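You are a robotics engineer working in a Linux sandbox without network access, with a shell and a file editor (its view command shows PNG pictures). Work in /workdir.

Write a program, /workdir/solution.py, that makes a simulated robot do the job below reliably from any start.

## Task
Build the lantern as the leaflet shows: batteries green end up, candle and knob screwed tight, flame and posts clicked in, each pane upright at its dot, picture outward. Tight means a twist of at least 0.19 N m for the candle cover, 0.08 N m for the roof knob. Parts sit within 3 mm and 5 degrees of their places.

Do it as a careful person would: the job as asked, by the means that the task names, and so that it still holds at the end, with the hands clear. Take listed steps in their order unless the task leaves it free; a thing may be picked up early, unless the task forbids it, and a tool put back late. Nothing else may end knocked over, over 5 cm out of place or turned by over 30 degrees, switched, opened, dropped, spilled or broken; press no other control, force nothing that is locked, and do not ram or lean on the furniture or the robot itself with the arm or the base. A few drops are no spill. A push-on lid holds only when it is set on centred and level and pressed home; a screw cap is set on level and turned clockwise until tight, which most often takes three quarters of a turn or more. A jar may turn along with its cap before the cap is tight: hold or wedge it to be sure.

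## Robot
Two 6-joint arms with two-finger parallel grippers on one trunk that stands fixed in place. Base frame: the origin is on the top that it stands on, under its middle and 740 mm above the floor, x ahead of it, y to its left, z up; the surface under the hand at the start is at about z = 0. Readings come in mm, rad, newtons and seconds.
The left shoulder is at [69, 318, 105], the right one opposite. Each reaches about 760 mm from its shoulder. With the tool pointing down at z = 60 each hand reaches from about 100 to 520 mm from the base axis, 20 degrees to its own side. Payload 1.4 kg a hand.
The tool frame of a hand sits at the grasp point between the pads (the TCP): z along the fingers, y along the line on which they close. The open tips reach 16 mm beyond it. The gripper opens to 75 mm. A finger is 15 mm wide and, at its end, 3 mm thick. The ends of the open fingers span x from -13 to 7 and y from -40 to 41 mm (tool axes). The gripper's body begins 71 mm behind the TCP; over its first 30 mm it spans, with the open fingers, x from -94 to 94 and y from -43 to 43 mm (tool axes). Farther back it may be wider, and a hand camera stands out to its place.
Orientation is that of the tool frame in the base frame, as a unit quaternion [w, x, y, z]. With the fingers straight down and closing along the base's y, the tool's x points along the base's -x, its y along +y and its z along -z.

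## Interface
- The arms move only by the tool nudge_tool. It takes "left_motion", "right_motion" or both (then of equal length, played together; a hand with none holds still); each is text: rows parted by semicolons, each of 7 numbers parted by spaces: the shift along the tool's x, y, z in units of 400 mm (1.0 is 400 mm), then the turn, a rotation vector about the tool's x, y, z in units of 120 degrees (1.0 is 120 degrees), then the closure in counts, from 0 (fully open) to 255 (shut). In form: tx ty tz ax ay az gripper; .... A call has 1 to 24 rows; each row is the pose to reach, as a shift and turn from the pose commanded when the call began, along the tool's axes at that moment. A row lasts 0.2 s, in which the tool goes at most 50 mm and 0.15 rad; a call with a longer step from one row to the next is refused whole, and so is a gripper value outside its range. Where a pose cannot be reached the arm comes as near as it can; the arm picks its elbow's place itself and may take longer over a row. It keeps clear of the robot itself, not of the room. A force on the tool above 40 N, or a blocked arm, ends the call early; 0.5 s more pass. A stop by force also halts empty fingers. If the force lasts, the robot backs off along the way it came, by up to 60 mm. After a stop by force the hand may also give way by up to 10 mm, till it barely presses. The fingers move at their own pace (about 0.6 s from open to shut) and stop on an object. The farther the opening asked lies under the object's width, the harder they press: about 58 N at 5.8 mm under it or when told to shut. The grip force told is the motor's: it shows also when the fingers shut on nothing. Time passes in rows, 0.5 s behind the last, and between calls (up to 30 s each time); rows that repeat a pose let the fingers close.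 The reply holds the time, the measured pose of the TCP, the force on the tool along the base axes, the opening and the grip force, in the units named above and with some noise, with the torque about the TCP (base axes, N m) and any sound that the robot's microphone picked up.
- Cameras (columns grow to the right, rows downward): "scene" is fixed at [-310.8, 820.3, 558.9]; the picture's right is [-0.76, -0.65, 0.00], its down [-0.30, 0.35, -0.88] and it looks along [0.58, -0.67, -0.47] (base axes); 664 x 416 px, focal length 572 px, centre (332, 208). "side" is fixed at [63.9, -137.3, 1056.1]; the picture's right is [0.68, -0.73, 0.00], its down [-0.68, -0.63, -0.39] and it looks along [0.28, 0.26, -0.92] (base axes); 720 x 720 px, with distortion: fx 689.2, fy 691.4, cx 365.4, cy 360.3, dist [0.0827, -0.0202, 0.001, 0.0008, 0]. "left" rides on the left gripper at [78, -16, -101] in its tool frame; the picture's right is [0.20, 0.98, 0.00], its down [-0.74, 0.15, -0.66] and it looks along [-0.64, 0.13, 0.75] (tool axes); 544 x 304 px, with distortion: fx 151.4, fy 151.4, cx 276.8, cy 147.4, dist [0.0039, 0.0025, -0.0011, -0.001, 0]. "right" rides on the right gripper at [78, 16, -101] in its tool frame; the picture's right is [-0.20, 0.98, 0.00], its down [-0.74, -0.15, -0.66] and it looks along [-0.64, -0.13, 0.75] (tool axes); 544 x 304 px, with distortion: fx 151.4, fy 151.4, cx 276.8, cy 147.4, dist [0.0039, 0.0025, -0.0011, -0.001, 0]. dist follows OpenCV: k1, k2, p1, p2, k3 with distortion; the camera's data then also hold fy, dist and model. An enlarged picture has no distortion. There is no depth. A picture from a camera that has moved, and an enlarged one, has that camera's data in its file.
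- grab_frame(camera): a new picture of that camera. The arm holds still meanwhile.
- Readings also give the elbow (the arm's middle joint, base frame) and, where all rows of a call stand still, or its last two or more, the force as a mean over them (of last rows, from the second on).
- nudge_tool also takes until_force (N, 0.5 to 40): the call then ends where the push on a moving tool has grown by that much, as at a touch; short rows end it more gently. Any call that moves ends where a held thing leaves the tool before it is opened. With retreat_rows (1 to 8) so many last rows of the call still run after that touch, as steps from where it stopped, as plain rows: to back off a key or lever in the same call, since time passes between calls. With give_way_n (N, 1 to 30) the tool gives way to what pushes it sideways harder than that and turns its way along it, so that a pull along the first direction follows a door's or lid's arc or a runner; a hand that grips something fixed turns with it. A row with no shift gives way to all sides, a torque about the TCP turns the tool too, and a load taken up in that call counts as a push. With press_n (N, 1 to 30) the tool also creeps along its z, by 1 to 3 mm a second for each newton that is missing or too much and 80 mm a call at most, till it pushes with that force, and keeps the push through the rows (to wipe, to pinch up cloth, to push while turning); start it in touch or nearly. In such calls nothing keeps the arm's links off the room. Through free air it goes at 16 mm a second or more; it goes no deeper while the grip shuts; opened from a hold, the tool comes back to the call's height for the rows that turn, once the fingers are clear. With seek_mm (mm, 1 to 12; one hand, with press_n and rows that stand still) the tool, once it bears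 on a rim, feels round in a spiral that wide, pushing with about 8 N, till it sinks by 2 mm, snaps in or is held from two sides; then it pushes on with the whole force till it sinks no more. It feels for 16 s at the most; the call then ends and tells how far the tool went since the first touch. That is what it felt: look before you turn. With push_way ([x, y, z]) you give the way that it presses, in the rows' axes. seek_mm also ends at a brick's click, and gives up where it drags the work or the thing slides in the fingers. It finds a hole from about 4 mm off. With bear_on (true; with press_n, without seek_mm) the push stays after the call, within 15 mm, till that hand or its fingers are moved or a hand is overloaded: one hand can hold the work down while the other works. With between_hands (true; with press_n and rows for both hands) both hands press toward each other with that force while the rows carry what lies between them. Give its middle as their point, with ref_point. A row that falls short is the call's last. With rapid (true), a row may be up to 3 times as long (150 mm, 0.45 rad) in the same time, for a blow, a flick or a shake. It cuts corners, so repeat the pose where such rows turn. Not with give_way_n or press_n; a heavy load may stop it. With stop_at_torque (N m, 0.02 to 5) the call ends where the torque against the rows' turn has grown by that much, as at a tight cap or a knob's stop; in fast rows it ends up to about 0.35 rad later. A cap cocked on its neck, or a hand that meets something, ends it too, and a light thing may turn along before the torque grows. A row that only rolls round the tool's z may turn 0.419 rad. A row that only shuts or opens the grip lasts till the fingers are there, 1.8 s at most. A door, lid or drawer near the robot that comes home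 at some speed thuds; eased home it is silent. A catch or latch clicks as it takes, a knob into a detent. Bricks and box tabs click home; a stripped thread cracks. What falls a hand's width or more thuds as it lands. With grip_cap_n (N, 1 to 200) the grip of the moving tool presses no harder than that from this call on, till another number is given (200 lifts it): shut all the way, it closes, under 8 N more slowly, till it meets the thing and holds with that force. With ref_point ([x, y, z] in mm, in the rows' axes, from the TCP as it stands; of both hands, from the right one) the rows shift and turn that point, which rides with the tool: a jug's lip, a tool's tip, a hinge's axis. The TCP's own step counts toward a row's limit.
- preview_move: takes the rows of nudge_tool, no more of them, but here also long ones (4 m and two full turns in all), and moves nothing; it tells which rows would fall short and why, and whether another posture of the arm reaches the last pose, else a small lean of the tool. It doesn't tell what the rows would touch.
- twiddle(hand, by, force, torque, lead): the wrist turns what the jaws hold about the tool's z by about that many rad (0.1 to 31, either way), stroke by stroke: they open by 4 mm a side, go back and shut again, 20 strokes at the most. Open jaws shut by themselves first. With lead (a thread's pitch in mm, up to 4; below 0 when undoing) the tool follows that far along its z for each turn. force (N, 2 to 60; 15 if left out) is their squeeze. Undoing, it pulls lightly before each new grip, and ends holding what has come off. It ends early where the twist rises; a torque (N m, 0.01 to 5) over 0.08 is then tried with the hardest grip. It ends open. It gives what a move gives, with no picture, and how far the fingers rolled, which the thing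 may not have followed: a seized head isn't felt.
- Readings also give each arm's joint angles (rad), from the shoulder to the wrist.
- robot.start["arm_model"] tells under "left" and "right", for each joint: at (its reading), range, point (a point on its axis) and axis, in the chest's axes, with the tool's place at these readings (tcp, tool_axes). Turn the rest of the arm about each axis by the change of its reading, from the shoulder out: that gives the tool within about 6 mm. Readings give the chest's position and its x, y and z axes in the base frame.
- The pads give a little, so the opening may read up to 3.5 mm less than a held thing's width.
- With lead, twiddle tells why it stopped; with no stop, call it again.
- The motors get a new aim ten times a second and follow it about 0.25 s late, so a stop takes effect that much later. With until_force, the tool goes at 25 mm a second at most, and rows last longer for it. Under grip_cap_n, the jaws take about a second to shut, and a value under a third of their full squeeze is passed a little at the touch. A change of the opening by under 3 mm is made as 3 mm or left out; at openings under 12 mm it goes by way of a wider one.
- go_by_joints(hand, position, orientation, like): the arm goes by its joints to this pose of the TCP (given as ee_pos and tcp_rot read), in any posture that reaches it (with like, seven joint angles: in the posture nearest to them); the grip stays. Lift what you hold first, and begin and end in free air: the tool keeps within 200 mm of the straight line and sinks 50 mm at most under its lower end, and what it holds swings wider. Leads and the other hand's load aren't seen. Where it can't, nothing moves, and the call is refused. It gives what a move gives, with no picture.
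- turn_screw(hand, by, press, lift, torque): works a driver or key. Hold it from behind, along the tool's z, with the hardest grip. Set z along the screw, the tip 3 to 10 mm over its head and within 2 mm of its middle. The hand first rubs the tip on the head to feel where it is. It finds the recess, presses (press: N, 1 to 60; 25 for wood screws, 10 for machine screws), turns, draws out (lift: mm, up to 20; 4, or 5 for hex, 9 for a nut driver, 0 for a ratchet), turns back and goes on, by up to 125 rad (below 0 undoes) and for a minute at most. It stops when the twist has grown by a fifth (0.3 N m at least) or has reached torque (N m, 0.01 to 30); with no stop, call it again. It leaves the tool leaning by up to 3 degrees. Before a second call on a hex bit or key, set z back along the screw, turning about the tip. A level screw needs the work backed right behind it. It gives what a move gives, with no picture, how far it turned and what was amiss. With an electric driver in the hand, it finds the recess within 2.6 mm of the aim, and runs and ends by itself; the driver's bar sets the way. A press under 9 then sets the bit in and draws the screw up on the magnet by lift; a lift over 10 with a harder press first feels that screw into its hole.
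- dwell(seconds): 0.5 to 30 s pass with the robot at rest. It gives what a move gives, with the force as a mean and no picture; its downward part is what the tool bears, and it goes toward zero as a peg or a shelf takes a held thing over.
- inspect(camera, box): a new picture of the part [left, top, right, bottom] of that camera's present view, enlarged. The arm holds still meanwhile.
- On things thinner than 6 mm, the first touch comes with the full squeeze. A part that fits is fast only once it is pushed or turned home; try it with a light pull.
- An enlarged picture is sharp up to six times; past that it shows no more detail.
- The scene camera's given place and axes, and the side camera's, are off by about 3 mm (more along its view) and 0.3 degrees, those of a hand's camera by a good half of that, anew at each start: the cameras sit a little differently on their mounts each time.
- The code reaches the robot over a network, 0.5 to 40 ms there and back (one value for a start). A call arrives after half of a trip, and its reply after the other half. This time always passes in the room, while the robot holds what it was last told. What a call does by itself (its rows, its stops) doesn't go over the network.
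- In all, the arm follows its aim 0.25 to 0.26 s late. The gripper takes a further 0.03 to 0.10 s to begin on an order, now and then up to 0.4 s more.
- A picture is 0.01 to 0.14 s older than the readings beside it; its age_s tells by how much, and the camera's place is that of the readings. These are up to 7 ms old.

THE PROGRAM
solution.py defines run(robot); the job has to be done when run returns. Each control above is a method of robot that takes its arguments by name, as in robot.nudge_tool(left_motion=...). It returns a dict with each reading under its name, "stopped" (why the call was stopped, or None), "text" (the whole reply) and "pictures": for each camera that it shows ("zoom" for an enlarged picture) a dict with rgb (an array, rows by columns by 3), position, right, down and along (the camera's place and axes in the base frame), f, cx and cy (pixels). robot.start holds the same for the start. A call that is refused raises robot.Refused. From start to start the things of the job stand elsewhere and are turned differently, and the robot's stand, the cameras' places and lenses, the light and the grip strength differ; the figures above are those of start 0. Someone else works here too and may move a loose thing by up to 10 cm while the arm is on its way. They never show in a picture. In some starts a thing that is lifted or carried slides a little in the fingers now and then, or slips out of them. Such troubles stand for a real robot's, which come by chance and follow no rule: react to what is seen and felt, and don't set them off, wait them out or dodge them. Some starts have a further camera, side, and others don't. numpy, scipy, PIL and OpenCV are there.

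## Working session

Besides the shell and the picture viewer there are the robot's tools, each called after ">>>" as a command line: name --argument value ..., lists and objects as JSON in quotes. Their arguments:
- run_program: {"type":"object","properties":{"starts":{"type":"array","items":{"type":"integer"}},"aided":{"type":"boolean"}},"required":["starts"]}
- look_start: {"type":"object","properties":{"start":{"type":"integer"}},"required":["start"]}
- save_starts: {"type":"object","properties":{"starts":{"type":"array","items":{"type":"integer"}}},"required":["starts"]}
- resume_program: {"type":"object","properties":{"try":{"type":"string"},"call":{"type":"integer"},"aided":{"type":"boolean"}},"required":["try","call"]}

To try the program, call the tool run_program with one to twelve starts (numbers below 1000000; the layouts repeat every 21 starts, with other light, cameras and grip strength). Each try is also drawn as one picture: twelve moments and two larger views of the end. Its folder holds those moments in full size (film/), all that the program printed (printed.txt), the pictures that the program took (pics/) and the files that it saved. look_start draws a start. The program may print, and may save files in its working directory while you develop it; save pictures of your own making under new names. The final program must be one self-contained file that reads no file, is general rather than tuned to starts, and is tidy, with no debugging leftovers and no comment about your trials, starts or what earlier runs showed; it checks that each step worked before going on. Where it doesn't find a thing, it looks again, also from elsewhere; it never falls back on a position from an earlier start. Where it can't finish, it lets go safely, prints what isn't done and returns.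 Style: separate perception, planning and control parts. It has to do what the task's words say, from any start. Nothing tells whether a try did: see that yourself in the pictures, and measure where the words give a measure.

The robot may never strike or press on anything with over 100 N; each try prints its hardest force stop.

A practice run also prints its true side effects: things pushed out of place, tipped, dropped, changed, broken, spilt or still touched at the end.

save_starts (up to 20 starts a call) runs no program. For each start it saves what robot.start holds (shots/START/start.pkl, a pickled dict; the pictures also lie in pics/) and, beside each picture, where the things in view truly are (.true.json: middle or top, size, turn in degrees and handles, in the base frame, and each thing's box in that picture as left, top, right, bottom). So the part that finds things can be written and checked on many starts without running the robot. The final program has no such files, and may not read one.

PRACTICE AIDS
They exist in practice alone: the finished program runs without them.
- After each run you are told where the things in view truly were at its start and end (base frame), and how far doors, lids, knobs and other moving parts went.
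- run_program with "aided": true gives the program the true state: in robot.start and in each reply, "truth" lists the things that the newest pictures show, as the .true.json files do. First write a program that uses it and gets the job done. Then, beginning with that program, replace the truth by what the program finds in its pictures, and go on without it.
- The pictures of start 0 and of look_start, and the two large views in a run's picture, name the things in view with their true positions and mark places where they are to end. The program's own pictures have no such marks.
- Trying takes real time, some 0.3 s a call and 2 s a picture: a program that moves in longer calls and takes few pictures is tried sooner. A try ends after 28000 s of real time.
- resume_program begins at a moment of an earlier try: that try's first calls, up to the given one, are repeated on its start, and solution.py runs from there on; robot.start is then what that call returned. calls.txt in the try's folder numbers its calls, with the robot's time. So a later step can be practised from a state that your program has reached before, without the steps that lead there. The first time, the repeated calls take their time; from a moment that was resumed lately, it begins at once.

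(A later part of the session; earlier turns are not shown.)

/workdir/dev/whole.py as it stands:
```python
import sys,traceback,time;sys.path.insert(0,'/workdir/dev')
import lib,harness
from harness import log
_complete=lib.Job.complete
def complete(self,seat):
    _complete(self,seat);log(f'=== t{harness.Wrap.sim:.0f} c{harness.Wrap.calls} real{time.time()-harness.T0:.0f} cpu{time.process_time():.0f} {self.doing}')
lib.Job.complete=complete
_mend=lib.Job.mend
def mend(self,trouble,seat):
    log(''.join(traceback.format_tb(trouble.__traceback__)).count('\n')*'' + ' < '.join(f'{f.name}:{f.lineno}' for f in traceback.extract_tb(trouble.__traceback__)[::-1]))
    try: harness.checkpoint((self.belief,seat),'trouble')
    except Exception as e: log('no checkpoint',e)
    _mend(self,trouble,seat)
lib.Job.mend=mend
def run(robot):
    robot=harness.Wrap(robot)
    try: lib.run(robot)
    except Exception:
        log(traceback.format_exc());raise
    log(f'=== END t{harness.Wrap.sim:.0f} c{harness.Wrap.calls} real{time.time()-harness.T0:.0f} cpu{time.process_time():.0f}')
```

>>> run_program --starts '[300,301,302,303,304,305,306,307,308,309,310,311]'

```text
start 300: the program ran to its end; ended at 1546 s after 1814 calls; force stops 0; side effects: none; picture: runs/068_start300/film.png
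truly, at the start (base frame, mm): lantern base middle [316.0, 129.0, 19.0], turned -119.0 degrees; battery middle [488.0, 60.0, 25.0], turned 119.0 degrees; battery middle [184.0, 237.0, 25.0], turned 97.0 degrees; battery middle [431.0, -5.0, 25.0], turned -165.0 degrees; giraffe pane middle [303.0, 338.0, 60.0], turned -96.0 degrees; fish pane middle [399.0, 448.0, 60.0], turned -96.0 degrees; flower pane middle [320.0, 457.0, 60.0], turned -96.0 degrees; butterfly pane middle [381.0, 330.0, 59.0], turned -96.0 degrees; top frame middle [443.0, -167.0, 22.0], turned -105.0 degrees; lantern roof middle [496.0, 177.0, 35.0], turned 0.0 degrees; candle cover middle [293.0, -247.0, 31.0], turned -27.0 degrees; flame tip middle [164.0, 69.0, 6.0], turned 146.0 degrees; lantern post middle [471.0, 457.0, 71.0], turned -87.0 degrees; lantern post middle [474.0, 405.0, 71.0], turned -87.0 degrees; lantern post middle [476.0, 353.0, 71.0], turned -87.0 degrees; lantern post middle [479.0, 302.0, 71.0], turned -87.0 degrees
truly, at the end (base frame, mm): lantern base middle [303.0, 149.0, 19.0], turned -118.0 degrees; battery middle [302.0, 149.0, 49.0], turned 119.0 degrees; battery middle [310.0, 164.0, 49.0], turned 145.0 degrees; battery middle [295.0, 134.0, 49.0], turned -133.0 degrees; giraffe pane middle [261.0, 171.0, 79.0], turned -118.0 degrees; fish pane middle [280.0, 106.0, 79.0], turned -28.0 degrees; flower pane middle [345.0, 126.0, 79.0], turned 62.0 degrees; butterfly pane middle [325.0, 191.0, 79.0], turned 152.0 degrees; top frame middle [302.0, 149.0, 138.0], turned -28.0 degrees; lantern roof middle [526.0, 231.0, 30.0], turned -105.0 degrees; flame tip middle [303.0, 149.0, 97.0], turned -116.0 degrees; lantern post middle [283.0, 214.0, 77.0], turned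 -117.0 degrees; lantern post middle [368.0, 169.0, 77.0], turned -118.0 degrees; lantern post middle [322.0, 84.0, 77.0], turned -118.0 degrees; lantern post middle [238.0, 129.0, 77.0], turned -120.0 degrees; roof knob middle [219.0, -60.0, 12.0], turned -107.0 degrees
The candle cover stands still under a twist of 0.52 N m.
Another go at the top frame: the top frame has slipped out of the fingers.
Another go at the roof: the roof has slipped out of the fingers.
Another go at the roof: the roof is not where it was expected.
Another go at the roof: the roof is not where it was expected.
Another go at the roof: the roof is not where it was expected.
Another go at the roof: the roof is not where it was expected.
Another go at the roof: the roof is not where it was expected.
Another go at the roof: the roof is not where it was expected.
Another go at the roof: the roof is not where it was expected.
Another go at the roof: the roof is not where it was expected.
Another go at the roof: the roof is not where it was expected.
Another go at the roof: the roof is not where it was expected.
Not done: roof and the steps after it (the roof is not where it was expected).

start 301: the program ran to its end; ended at 1566 s after 1991 calls; force stops 0; side effects: none; picture: runs/068_start301/film.png
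truly, at the start (base frame, mm): lantern base middle [308.0, 174.0, 19.0], turned -94.0 degrees; battery middle [296.0, -211.0, 25.0], turned -179.0 degrees; battery middle [347.0, -24.0, 25.0], turned 177.0 degrees; battery middle [179.0, -92.0, 25.0], turned -75.0 degrees; giraffe pane middle [298.0, 388.0, 60.0], turned -100.0 degrees; fish pane middle [402.0, 491.0, 60.0], turned -100.0 degrees; flower pane middle [324.0, 505.0, 60.0], turned -100.0 degrees; butterfly pane middle [381.0, 373.0, 60.0], turned -100.0 degrees; top frame middle [454.0, -51.0, 22.0], turned -82.0 degrees; lantern roof middle [467.0, 152.0, 35.0], turned 93.0 degrees; candle cover middle [172.0, 204.0, 31.0], turned 91.0 degrees; flame tip middle [186.0, 30.0, 6.0], turned -24.0 degrees; lantern post middle [484.0, 512.0, 71.0], turned -87.0 degrees; lantern post middle [487.0, 460.0, 71.0], turned -87.0 degrees; lantern post middle [490.0, 408.0, 71.0], turned -87.0 degrees; lantern post middle [493.0, 356.0, 71.0], turned -87.0 degrees
truly, at the end (base frame, mm): lantern base middle [273.0, 202.0, 19.0], turned -100.0 degrees; battery middle [271.0, 186.0, 49.0], turned -113.0 degrees; battery middle [276.0, 218.0, 49.0], turned -130.0 degrees; battery middle [273.0, 202.0, 49.0], turned -20.0 degrees; giraffe pane middle [226.0, 210.0, 79.0], turned -99.0 degrees; fish pane middle [266.0, 155.0, 79.0], turned -9.0 degrees; flower pane middle [321.0, 194.0, 79.0], turned 80.0 degrees; butterfly pane middle [281.0, 249.0, 79.0], turned 171.0 degrees; top frame middle [273.0, 202.0, 138.0], turned -10.0 degrees; lantern roof middle [272.0, 202.0, 170.0], turned 80.0 degrees; candle cover middle [273.0, 202.0, 55.0], turned -110.0 degrees; flame tip middle [273.0, 202.0, 96.0],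 turned -114.0 degrees; lantern post middle [234.0, 257.0, 77.0], turned -100.0 degrees; lantern post middle [329.0, 242.0, 77.0], turned -100.0 degrees; lantern post middle [313.0, 147.0, 77.0], turned -99.0 degrees; lantern post middle [218.0, 163.0, 77.0], turned -97.0 degrees
The candle cover stands still under a twist of 0.53 N m.
Another go at the top frame: the top frame has slipped out of the fingers.
Another go at the roof: the roof has slipped out of the fingers.
Another go at the knob: the knob has slipped out of the fingers.
Another go at the knob: the knob is not to be found.
Another go at the knob: the knob is not where it was expected.
Another go at the knob: the knob is not to be found.
Another go at the knob: the knob is not where it was expected.
Another go at the knob: the knob is not to be found.
Another go at the knob: the knob is not where it was expected.
Another go at the knob: the knob is not to be found.
Another go at the knob: the knob is not where it was expected.
Another go at the knob: the knob is not to be found.
Another go at the knob: the knob is not where it was expected.
Not done: knob and the steps after it (the knob is not to be found).

start 302: the program ran to its end; ended at 1353 s after 1342 calls; force stops 0; side effects: none; picture: runs/068_start302/film.png
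truly, at the start (base frame, mm): lantern base middle [254.0, -158.0, 19.0], turned 43.0 degrees; battery middle [436.0, -323.0, 25.0], turned -76.0 degrees; battery middle [172.0, -376.0, 25.0], turned -107.0 degrees; battery middle [371.0, -369.0, 25.0], turned 154.0 degrees; giraffe pane middle [285.0, 37.0, 60.0], turned -100.0 degrees; fish pane middle [389.0, 140.0, 60.0], turned -100.0 degrees; flower pane middle [310.0, 154.0, 60.0], turned -100.0 degrees; butterfly pane middle [368.0, 22.0, 60.0], turned -100.0 degrees; top frame middle [472.0, -466.0, 22.0], turned -90.0 degrees; lantern roof middle [465.0, -170.0, 35.0], turned 15.0 degrees; candle cover middle [376.0, -309.0, 31.0], turned -82.0 degrees; flame tip middle [142.0, -315.0, 6.0], turned -166.0 degrees; lantern post middle [559.0, 171.0, 71.0], turned -111.0 degrees; lantern post middle [540.0, 122.0, 71.0], turned -111.0 degrees; lantern post middle [522.0, 73.0, 71.0], turned -111.0 degrees; lantern post middle [503.0, 25.0, 71.0], turned -111.0 degrees
truly, at the end (base frame, mm): lantern base middle [242.0, -148.0, 19.0], turned -80.0 degrees; battery middle [242.0, -148.0, 49.0], turned -140.0 degrees; battery middle [239.0, -132.0, 49.0], turned -110.0 degrees; battery middle [244.0, -164.0, 49.0], turned 122.0 degrees; giraffe pane middle [195.0, -156.0, 79.0], turned -80.0 degrees; fish pane middle [250.0, -195.0, 79.0], turned 10.0 degrees; flower pane middle [290.0, -140.0, 79.0], turned 100.0 degrees; butterfly pane middle [234.0, -101.0, 79.0], turned -170.0 degrees; top frame middle [242.0, -148.0, 138.0], turned -81.0 degrees; lantern roof middle [242.0, -148.0, 170.0], turned 8.0 degrees; candle cover middle [242.0, -148.0, 55.0], turned 18.0 degrees; flame tip middle [242.0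, -148.0, 97.0], turned 76.0 degrees; lantern post middle [281.0, -93.0, 77.0], turned 101.0 degrees; lantern post middle [203.0, -203.0, 77.0], turned 99.0 degrees; lantern post middle [297.0, -187.0, 77.0], turned 100.0 degrees; lantern post middle [187.0, -109.0, 77.0], turned 100.0 degrees
The candle cover stands still under a twist of 0.46 N m.
Another go at the flame: the flame is not where it was expected.
Another go at the flame: the right hand was stopped: out of reach.
Another go at the top frame: the top frame has slipped out of the fingers.
Another go at the roof: the roof has slipped out of the fingers.
Another go at the knob: the knob has slipped out of the fingers.
The knob stands still under a twist of 0.40 N m.
The lantern is built.

start 303: the program ran to its end; ended at 1403 s after 1361 calls; force stops 0; side effects: none; picture: runs/068_start303/film.png
truly, at the start (base frame, mm): lantern base middle [195.0, -146.0, 19.0], turned 7.0 degrees; battery middle [333.0, -114.0, 25.0], turned -149.0 degrees; battery middle [321.0, -477.0, 25.0], turned 139.0 degrees; battery middle [328.0, -260.0, 25.0], turned -171.0 degrees; giraffe pane middle [275.0, 43.0, 60.0], turned -93.0 degrees; fish pane middle [366.0, 158.0, 60.0], turned -93.0 degrees; flower pane middle [286.0, 162.0, 60.0], turned -93.0 degrees; butterfly pane middle [359.0, 38.0, 60.0], turned -93.0 degrees; top frame middle [480.0, -454.0, 22.0], turned -81.0 degrees; lantern roof middle [449.0, -252.0, 35.0], turned -102.0 degrees; candle cover middle [252.0, -571.0, 31.0], turned 47.0 degrees; flame tip middle [361.0, -541.0, 6.0], turned -10.0 degrees; lantern post middle [520.0, 148.0, 71.0], turned -96.0 degrees; lantern post middle [514.0, 96.0, 71.0], turned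 -96.0 degrees; lantern post middle [509.0, 45.0, 71.0], turned -96.0 degrees; lantern post middle [503.0, -7.0, 71.0], turned -96.0 degrees
truly, at the end (base frame, mm): lantern base middle [213.0, -132.0, 19.0], turned -49.0 degrees; battery middle [202.0, -119.0, 49.0], turned 119.0 degrees; battery middle [224.0, -144.0, 49.0], turned 141.0 degrees; giraffe pane middle [177.0, -164.0, 79.0], turned -49.0 degrees; fish pane middle [244.0, -168.0, 79.0], turned 41.0 degrees; flower pane middle [250.0, -100.0, 79.0], turned 131.0 degrees; butterfly pane middle [182.0, -95.0, 79.0], turned -139.0 degrees; top frame middle [213.0, -132.0, 138.0], turned 41.0 degrees; lantern roof middle [213.0, -132.0, 170.0], turned -140.0 degrees; candle cover middle [213.0, -132.0, 55.0], turned -77.0 degrees; flame tip middle [213.0, -132.0, 97.0], turned 102.0 degrees; lantern post middle [209.0, -200.0, 77.0], turned 130.0 degrees; lantern post middle [281.0, -137.0, 77.0], turned 132.0 degrees; lantern post middle [218.0, -64.0, 77.0], turned 131.0 degrees; lantern post middle [145.0, -127.0, 77.0], turned 133.0 degrees; roof knob middle [213.0, -132.0, 208.0], turned -15.0 degrees
The candle cover stands still under a twist of 0.46 N m.
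Another go at the top frame: the top frame has slipped out of the fingers.
Another go at the roof: the roof has slipped out of the fingers.
Another go at the knob: the knob has slipped out of the fingers.
The knob stands still under a twist of 0.50 N m.
The lantern is built.

start 304: the simulator could not run this start; take another

start 305: the simulator could not run this start; take another

start 306: the program ran to its end; ended at 1906 s after 2198 calls; force stops 0; side effects: none; picture: runs/068_start306/film.png
truly, at the start (base frame, mm): lantern base middle [230.0, 118.0, 19.0], turned 176.0 degrees; battery middle [337.0, -151.0, 25.0], turned 71.0 degrees; battery middle [467.0, 160.0, 25.0], turned 2.0 degrees; battery middle [166.0, -34.0, 25.0], turned 24.0 degrees; giraffe pane middle [193.0, 290.0, 60.0], turned -88.0 degrees; fish pane middle [274.0, 413.0, 60.0], turned -88.0 degrees; flower pane middle [194.0, 410.0, 60.0], turned -88.0 degrees; butterfly pane middle [278.0, 293.0, 60.0], turned -88.0 degrees; top frame middle [447.0, -187.0, 22.0], turned -60.0 degrees; lantern roof middle [479.0, 55.0, 35.0], turned -90.0 degrees; candle cover middle [125.0, -103.0, 31.0], turned 8.0 degrees; flame tip middle [367.0, 43.0, 6.0], turned -156.0 degrees; lantern post middle [409.0, 507.0, 71.0], turned -89.0 degrees; lantern post middle [410.0, 455.0, 71.0], turned -89.0 degrees; lantern post middle [410.0, 403.0, 71.0], turned -89.0 degrees; lantern post middle [411.0, 359.0, 72.0], turned -89.0 degrees
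truly, at the end (base frame, mm): lantern base middle [229.0, 120.0, 19.0], turned 23.0 degrees; battery middle [244.0, 127.0, 49.0], turned -40.0 degrees; battery middle [213.0, 114.0, 49.0], turned -130.0 degrees; battery middle [228.0, 120.0, 49.0], turned -104.0 degrees; giraffe pane middle [248.0, 76.0, 79.0], turned 23.0 degrees; fish pane middle [273.0, 139.0, 79.0], turned 113.0 degrees; flower pane middle [210.0, 165.0, 79.0], turned -157.0 degrees; butterfly pane middle [184.0, 102.0, 79.0], turned -67.0 degrees; top frame middle [228.0, 120.0, 138.0], turned -67.0 degrees; lantern roof middle [419.0, 178.0, 30.0], turned 20.0 degrees; candle cover middle [229.0, 120.0, 55.0], turned 61.0 degrees; flame tip middle [229.0, 120.0, 97.0], turned 83.0 degrees; lantern post middle [203.0, 57.0, 77.0], turned 113.0 degrees; lantern post middle [166.0, 146.0, 77.0], turned 113.0 degrees; lantern post middle [291.0, 95.0, 77.0], turned 113.0 degrees; lantern post middle [254.0, 183.0, 77.0], turned 113.0 degrees
The candle cover stands still under a twist of 0.52 N m.
Another go at the top frame: the top frame has slipped out of the fingers.
Another go at the roof: the roof has slipped out of the fingers.
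Another go at the roof: the roof is not where it was expected.
Another go at the roof: the roof is not where it was expected.
Another go at the roof: the roof is not where it was expected.
Another go at the roof: the roof is not to be found.
Another go at the roof: the roof is not where it was expected.
Another go at the roof: the roof is not where it was expected.
Another go at the roof: the roof is not where it was expected.
Another go at the roof: the fingers do not come down round the roof.
Another go at the roof: the roof is not where it was expected.
Another go at the roof: the roof is not to be found.
Not done: roof and the steps after it (the roof is not where it was expected).

start 307: the simulator could not run this start; take another

start 308: the program ran to its end; ended at 1346 s after 1342 calls; force stops 0; side effects: none; picture: runs/068_start308/film.png
truly, at the start (base frame, mm): lantern base middle [225.0, 174.0, 19.0], turned -84.0 degrees; battery middle [452.0, 305.0, 25.0], turned 111.0 degrees; battery middle [75.0, -156.0, 25.0], turned 177.0 degrees; battery middle [56.0, 146.0, 25.0], turned -65.0 degrees; giraffe pane middle [193.0, 347.0, 60.0], turned -84.0 degrees; fish pane middle [264.0, 475.0, 60.0], turned -84.0 degrees; flower pane middle [185.0, 466.0, 60.0], turned -84.0 degrees; butterfly pane middle [277.0, 356.0, 60.0], turned -84.0 degrees; top frame middle [399.0, -128.0, 22.0], turned -76.0 degrees; lantern roof middle [417.0, 162.0, 35.0], turned 80.0 degrees; candle cover middle [320.0, 20.0, 31.0], turned -75.0 degrees; flame tip middle [146.0, -86.0, 6.0], turned 56.0 degrees; lantern post middle [364.0, 510.0, 71.0], turned -85.0 degrees; lantern post middle [369.0, 459.0, 71.0], turned -85.0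 degrees; lantern post middle [373.0, 407.0, 71.0], turned -85.0 degrees; lantern post middle [377.0, 355.0, 71.0], turned -85.0 degrees
truly, at the end (base frame, mm): lantern base middle [247.0, 188.0, 19.0], turned -166.0 degrees; battery middle [247.0, 189.0, 49.0], turned -24.0 degrees; battery middle [231.0, 184.0, 49.0], turned 148.0 degrees; battery middle [263.0, 192.0, 49.0], turned -170.0 degrees; giraffe pane middle [235.0, 235.0, 79.0], turned -165.0 degrees; fish pane middle [200.0, 177.0, 79.0], turned -75.0 degrees; flower pane middle [259.0, 142.0, 79.0], turned 15.0 degrees; butterfly pane middle [294.0, 200.0, 79.0], turned 104.0 degrees; top frame middle [247.0, 188.0, 138.0], turned -76.0 degrees; lantern roof middle [247.0, 188.0, 170.0], turned 103.0 degrees; candle cover middle [247.0, 188.0, 55.0], turned 29.0 degrees; flame tip middle [247.0, 188.0, 97.0], turned 118.0 degrees; lantern post middle [282.0, 247.0, 77.0], turned -165.0 degrees; lantern post middle [305.0, 154.0, 77.0], turned -166.0 degrees; lantern post middle [212.0, 130.0, 77.0], turned -166.0 degrees; lantern post middle [189.0, 223.0, 77.0], turned -167.0 degrees
The candle cover stands still under a twist of 0.54 N m.
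Another go at the flame: the flame cannot be brought over its seat.
Another go at the flame: no free way for the left arm.
Another go at the top frame: the top frame has slipped out of the fingers.
Another go at the roof: the roof has slipped out of the fingers.
Another go at the knob: the knob has slipped out of the fingers.
The knob stands still under a twist of 0.41 N m.
The lantern is built.

start 309: the simulator could not run this start; take another

start 310: the simulator could not run this start; take another

start 311: the simulator could not run this start; take another
```

```bash
cd /workdir; ls -d runs/068*; for s in 304 305 307 309 310 311; do echo == $s; ls runs/068_start$s 2>/dev/null; tail -3 runs/068_start$s/log.txt 2>/dev/null| cut -c1-200; done; df -h /workdir | tail -1; free -m; for s in 300 301 306; do echo == $s; grep "TROUBLE" runs/068_start$s/log.txt | head -9| cut -c1-150; done
python - <<'EOF'
import cv2,numpy as np
A=[cv2.imread(f'/workdir/runs/068_start{s}/film.png')[600:] for s in (300,301,306)]
cv2.imwrite('/workdir/view/m.png',np.vstack(A))
EOF
```

```text
runs/068_start300
runs/068_start301
runs/068_start302
runs/068_start303
runs/068_start304
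runs/068_start305
runs/068_start306
runs/068_start307
runs/068_start308
runs/068_start309
runs/068_start310
runs/068_start311
== 304
cp
dbg
log.txt
pics
printed.txt
solution.py
     sight pane rack 0.84 36 [279.32 229.34   0.37]
     sight bar 0.9 28 [ 212.04 -240.1     0.24]
     sight knob 0.89 46 [ 241.08 -406.18    1.13]
== 305
cp
dbg
log.txt
pics
printed.txt
solution.py
     sight base 0.75 421 [283.65 144.42  -0.09]
     sight roof 0.8 86 [478.64  55.76   0.45]
     sight bar 0.75 30 [260.41 -91.09  -0.12]
== 307
cp
dbg
log.txt
pics
printed.txt
solution.py
  c1015 t947.9 nudge_tool left rows1  pos [216.4, 171.7, 226.7] F [0.4, 0.8, 0.2] M [0.01, 0.02, -0.08] w 22.5 56.9  
  c1016 t951.5 nudge_tool left rows15  pos [218.9, 180.8, 225.5] F [1.3, 0.1, 4.3] M [-0.04, 0.31, 0.03] w 22.4 57.2  
  v1017_392 right f484 knob:0.92 roof:0.98 n [26, 48] chi 0.3
== 309
cp
dbg
log.txt
pics
printed.txt
solution.py
     sight base 0.89 131 [281.01 -63.55  -0.05]
     sight bar 0.7 54 [ 267.35 -286.71    0.07]
     sight knob 0.83 43 [ 225.76 -256.12   12.11]
== 310
cp
dbg
log.txt
pics
printed.txt
solution.py
     TROUBLE knob Stranded('the knob cannot be brought to its seat from where it is')
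options:3096 < advance:3118 < complete:3049
=== CP 1277 t1048 real2467 cpu190 trouble
== 311
cp
dbg
log.txt
pics
printed.txt
solution.py
     sight bar 0.07 15 [329.5  429.77  -0.01]
  c1055 t908.0 nudge_tool left rows1  pos [259.7, 296.9, 325.3] F [0.4, -1.2, -1.3] M [0.01, 0.0, -0.02] w 12.2 0.1  
  c1056 t911.3 nudge_tool right rows14  pos [251.9, -300.5, 316.7] F [0.5, 0.5, -1.0] M [-0.02, -0.02, -0.01] w 13.9 0.1  
/dev/vda        252G   17G   65G  21% /
               total        used        free      shared  buff/cache   available
Mem:            3984         435        2504          13        1340        3549
Swap:              0           0           0
== 300
     TROUBLE FORCED DROP ('frame', 0.3)
     TROUBLE at [442.25 -69.78 131.01]
     TROUBLE top frame Dropped('the top frame has slipped out of the fingers')
     TROUBLE FORCED DROP ('roof', 0.5)
     TROUBLE at [426.65 165.78 207.66]
     TROUBLE roof Dropped('the roof has slipped out of the fingers')
     TROUBLE roof Lost('the roof is not where it was expected')
     TROUBLE roof Lost('the roof is not where it was expected')
     TROUBLE roof Lost('the roof is not where it was expected')
== 301
     TROUBLE FORCED DROP ('frame', 0.5)
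     TROUBLE at [384.75  66.23 162.38]
     TROUBLE top frame Dropped('the top frame has slipped out of the fingers')
     TROUBLE FORCED DROP ('roof', 0.3)
     TROUBLE at [448.18 166.86 190.39]
     TROUBLE roof Dropped('the roof has slipped out of the fingers')
     TROUBLE FORCED DROP ('knob', 0.6)
     TROUBLE at [264.5   22.66 141.77]
     TROUBLE knob Dropped('the knob has slipped out of the fingers')
== 306
     TROUBLE FORCED DROP ('frame', 0.2)
     TROUBLE at [ 423.97 -119.28  110.63]
     TROUBLE top frame Dropped('the top frame has slipped out of the fingers')
     TROUBLE FORCED DROP ('roof', 0.8)
     TROUBLE at [292.79  95.12 178.42]
     TROUBLE roof Dropped('the roof has slipped out of the fingers')
     TROUBLE roof Lost('the roof is not where it was expected')
     TROUBLE roof Lost('the roof is not where it was expected')
     TROUBLE roof Lost('the roof is not where it was expected')
```

View /workdir/view/m.png

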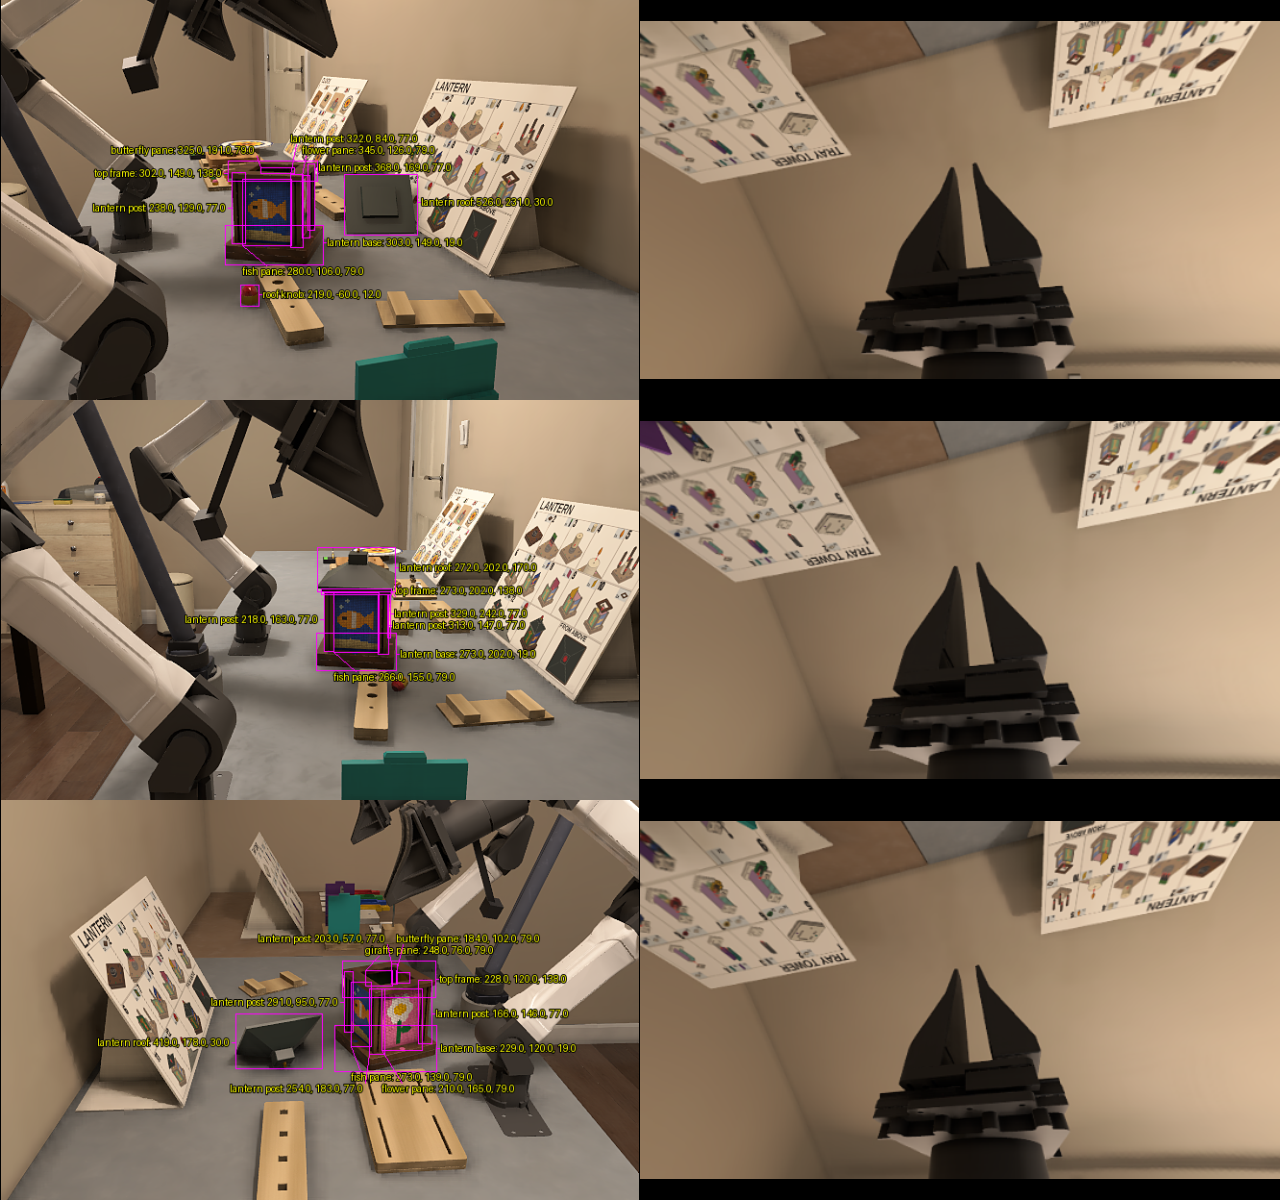

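```bash
cd /workdir && ls -l --time-style=full-iso runs/068*/log.txt | awk '{print $7,$9}'; dmesg 2>/dev/null | tail -5; for s in 304 305 307 309 310 311; do echo == $s; grep "TROUBLE\|DONE \(top\|roof\|knob\)" runs/068_start$s/log.txt | sed -n '/FORCED/,$p' | head -16| cut -c1-130; done; sed -n '/TROUBLE knob Dropped/,$p' runs/068_start301/log.txt | grep "knob" | head -50 | cut -c1-120
```

```text
03:01:44.814604923 runs/068_start300/log.txt
03:03:52.638609595 runs/068_start301/log.txt
03:06:59.010616407 runs/068_start302/log.txt
03:07:16.502617046 runs/068_start303/log.txt
02:48:24.494575672 runs/068_start304/log.txt
02:48:22.730575608 runs/068_start305/log.txt
03:10:12.834623491 runs/068_start306/log.txt
02:36:20.778549221 runs/068_start307/log.txt
03:06:52.270616161 runs/068_start308/log.txt
02:36:20.866549224 runs/068_start309/log.txt
02:55:04.858590305 runs/068_start310/log.txt
02:36:19.653684874 runs/068_start311/log.txt
== 304
     TROUBLE FORCED DROP ('frame', 0.8)
     TROUBLE at [251.54 -46.19 187.03]
     TROUBLE top frame Dropped('the top frame has slipped out of the fingers')
     DONE top frame [0.48 0.02]
     TROUBLE FORCED DROP ('roof', 0.6)
     TROUBLE at [321.16   0.13 194.82]
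     TROUBLE roof Dropped('the roof has slipped out of the fingers')
     TROUBLE roof Trouble('the roof is not to be found')
     TROUBLE roof Lost('the roof is not where it was expected')
== 305
     TROUBLE FORCED DROP ('frame', 0.9)
     TROUBLE at [310.77 115.46 170.17]
     TROUBLE top frame Dropped('the top frame has slipped out of the fingers')
     TROUBLE top frame Trouble('the top frame is not to be found')
     TROUBLE top frame Lost('the top frame is not where it was expected')
== 307
     TROUBLE FORCED DROP ('frame', 0.4)
     TROUBLE at [324.37   5.27 152.87]
     TROUBLE top frame Dropped('the top frame has slipped out of the fingers')
     DONE top frame [ 0.47 -0.06]
     TROUBLE FORCED DROP ('roof', 0.9)
     TROUBLE at [246.13 173.61 177.68]
     TROUBLE roof Dropped('the roof has slipped out of the fingers')
     DONE roof [ 0.13 -0.48]
     TROUBLE FORCED DROP ('knob', 0.3)
     TROUBLE at [193.83  -6.23 140.23]
     TROUBLE knob Dropped('the knob has slipped out of the fingers')
== 309
     TROUBLE FORCED DROP ('frame', 0.96)
     TROUBLE at [297.05 -70.94 157.51]
     TROUBLE top frame Dropped('the top frame has slipped out of the fingers')
     DONE top frame [0.85 0.1 ]
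     TROUBLE FORCED DROP ('roof', 0.15)
     TROUBLE at [478.72 -88.17 106.34]
     TROUBLE roof Dropped('the roof has slipped out of the fingers')
     DONE roof [ 0.65 -0.83]
     TROUBLE FORCED DROP ('knob', 0.65)
     TROUBLE at [ 244.98 -117.13  246.31]
     TROUBLE knob Dropped('the knob has slipped out of the fingers')
== 310
     TROUBLE FORCED DROP ('frame', 0.25)
     TROUBLE at [457.77 -25.03 119.34]
     TROUBLE top frame Dropped('the top frame has slipped out of the fingers')
     DONE top frame [0.26 0.37]
     TROUBLE FORCED DROP ('roof', 0.96)
     TROUBLE at [316.29 174.72 158.63]
     DONE roof [0.94 0.24]
     TROUBLE FORCED DROP ('knob', 0.45)
     TROUBLE at [315.78 -41.67 186.75]
     TROUBLE knob Dropped('the knob has slipped out of the fingers')
     TROUBLE knob Trouble('the knob is not to be found')
     TROUBLE knob Lost('the knob is not where it was expected')
     TROUBLE knob Stranded('the knob cannot be brought to its seat from where it is')
== 311
     TROUBLE FORCED DROP ('frame', 0.45)
     TROUBLE at [ 432.94 -298.66  168.97]
     TROUBLE top frame Dropped('the top frame has slipped out of the fingers')
     DONE top frame [0.59 0.15]
     TROUBLE FORCED DROP ('roof', 0.25)
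     TROUBLE at [ 483.55 -267.28  144.96]
     TROUBLE roof Dropped('the roof has slipped out of the fingers')
     DONE roof [ 1.17 -0.15]
     TROUBLE FORCED DROP ('knob', 0.85)
     TROUBLE at [ 293.46 -204.62  231.4 ]
     TROUBLE knob Dropped('the knob has slipped out of the fingers')
     TROUBLE knob Dropped('the knob has slipped out of the fingers')
     hunch knob 0.77 [328.03  46.33  10.9 ]
     hunch knob 0.57 [315.21  52.33  28.57]
     hunch knob 0.32 [304.38  59.52  28.57]
     sight knob 0.58 40 [336.16  44.27   1.47]
     sight knob 0.36 45 [336.16  44.27   1.47]
     sight knob 0.19 45 [336.37  44.13   1.44]
     hunch knob 0.68 [326.8   50.71  10.9 ]
     hunch knob 0.36 [307.37  27.13   6.  ]
     hunch knob 0.33 [288.78  19.7   28.71]
     hunch knob 0.54 [329.64  53.55  10.9 ]
     hunch knob 0.48 [309.88  37.59  28.76]
     hunch knob 0.39 [301.21  26.98   6.  ]
     sight knob 0.59 35 [322.7   45.76  15.29]
     sight knob 0.56 43 [326.3   48.28  12.38]
     sight knob 0.37 45 [326.26  48.24  12.39]
     sight knob 0.27 46 [326.23  48.19  12.44]
     sight knob 0.41 38 [326.23  48.19  12.44]
     sight knob 0.35 46 [326.23  48.19  12.44]
     hunch knob 0.47 [329.35  43.    10.9 ]
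     hunch knob 0.63 [331.43  57.58  10.9 ]
     hunch knob 0.36 [332.35  37.    10.9 ]
     hunch knob 0.31 [247.89 712.2   10.9 ]
     hunch knob 0.64 [328.43  51.58  10.9 ]
     hunch knob 0.59 [312.95  35.04  28.98]
     hunch knob 0.35 [283.97   8.32  28.98]
     sight knob 0.59 37 [316.26  36.89  22.88]
     sight knob 0.36 36 [316.26  36.89  22.88]
     sight knob 0.33 45 [316.26  36.89  22.88]
     hunch knob 0.71 [328.43  48.58  10.9 ]
     hunch knob 0.33 [304.57  19.42  10.9 ]
     hunch knob 0.33 [316.39  41.7   28.97]
     TROUBLE knob Trouble('the knob is not to be found')
     TROUBLE knob Lost('the knob is not where it was expected')
     hunch knob 0.8 [326.7   48.47  10.9 ]
     hunch knob 0.33 [316.39  43.09  28.97]
     hunch knob 0.31 [311.65  51.13  10.9 ]
     sight knob 0.59 45 [330.8   48.81   3.51]
     sight knob 0.39 45 [330.8   48.81   3.51]
     sight knob 0.41 46 [330.7   48.65   3.6 ]
     sight knob 0.37 24 [330.7   48.65   3.6 ]
     sight knob 0.37 39 [330.65  48.67   3.6 ]
     hunch knob 0.74 [330.09  52.25  10.9 ]
     hunch knob 0.53 [312.96  32.17  29.01]
     hunch knob 0.35 [311.94  54.    10.9 ]
     hunch knob 0.7 [325.71  59.32  10.9 ]
     hunch knob 0.48 [415.38 724.77  10.9 ]
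     hunch knob 0.4 [325.38  46.77  10.9 ]
     hunch knob 0.4 [331.43  51.58  10.9 ]
     hunch knob 0.34 [302.45  24.86  10.9 ]
```

```bash
cd /workdir && ls && wc -l src/*.py && head -c 600 solution.py && ls runs | tail -20
```

```text
dev
log.txt
pics
runs
shots
solution.py
src
start0
view
   163 src/a_geometry.py
   185 src/b_shape.py
   123 src/c_parts.py
   166 src/d_robot.py
   288 src/e_fit.py
   234 src/f_belief.py
   179 src/g_eyes.py
   364 src/h_find.py
   508 src/i_plan.py
   196 src/j_control.py
   466 src/k_skills.py
   112 src/l_scout.py
   201 src/m_job.py
  3185 total
import os,sys
exec(open('/workdir/dev/whole.py').read())
import numpy as np
PLANS=eval(open('/workdir/dev/drops.txt').read())
PLAN=list(PLANS.get(int(os.getcwd().split('start')[-1]),[]))
def due(thing,phase):
    for p in PLAN:
        if thing and p[0] in thing.kind.name and p[1]==phase:
            PLAN.remove(p);log('     TROUBLE FORCED DROP',p);return True
def drop(arms,hand):
    arms.set_opening(hand,min(arms.belief.opening[hand]+8,75));arms.set_opening(hand,0)
_take_up=lib.Worker.take_up
def take_up(self,thing,hand,grip):
    if due(thing,'stay'):
        self.take_hold(thing,hand,grip)066_start234
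066_start235
066_start236
066_start237
067_start213
067_start223
067_start224
067_start235
068_start300
068_start301
068_start302
068_start303
068_start304
068_start305
068_start306
068_start307
068_start308
068_start309
068_start310
068_start311
```

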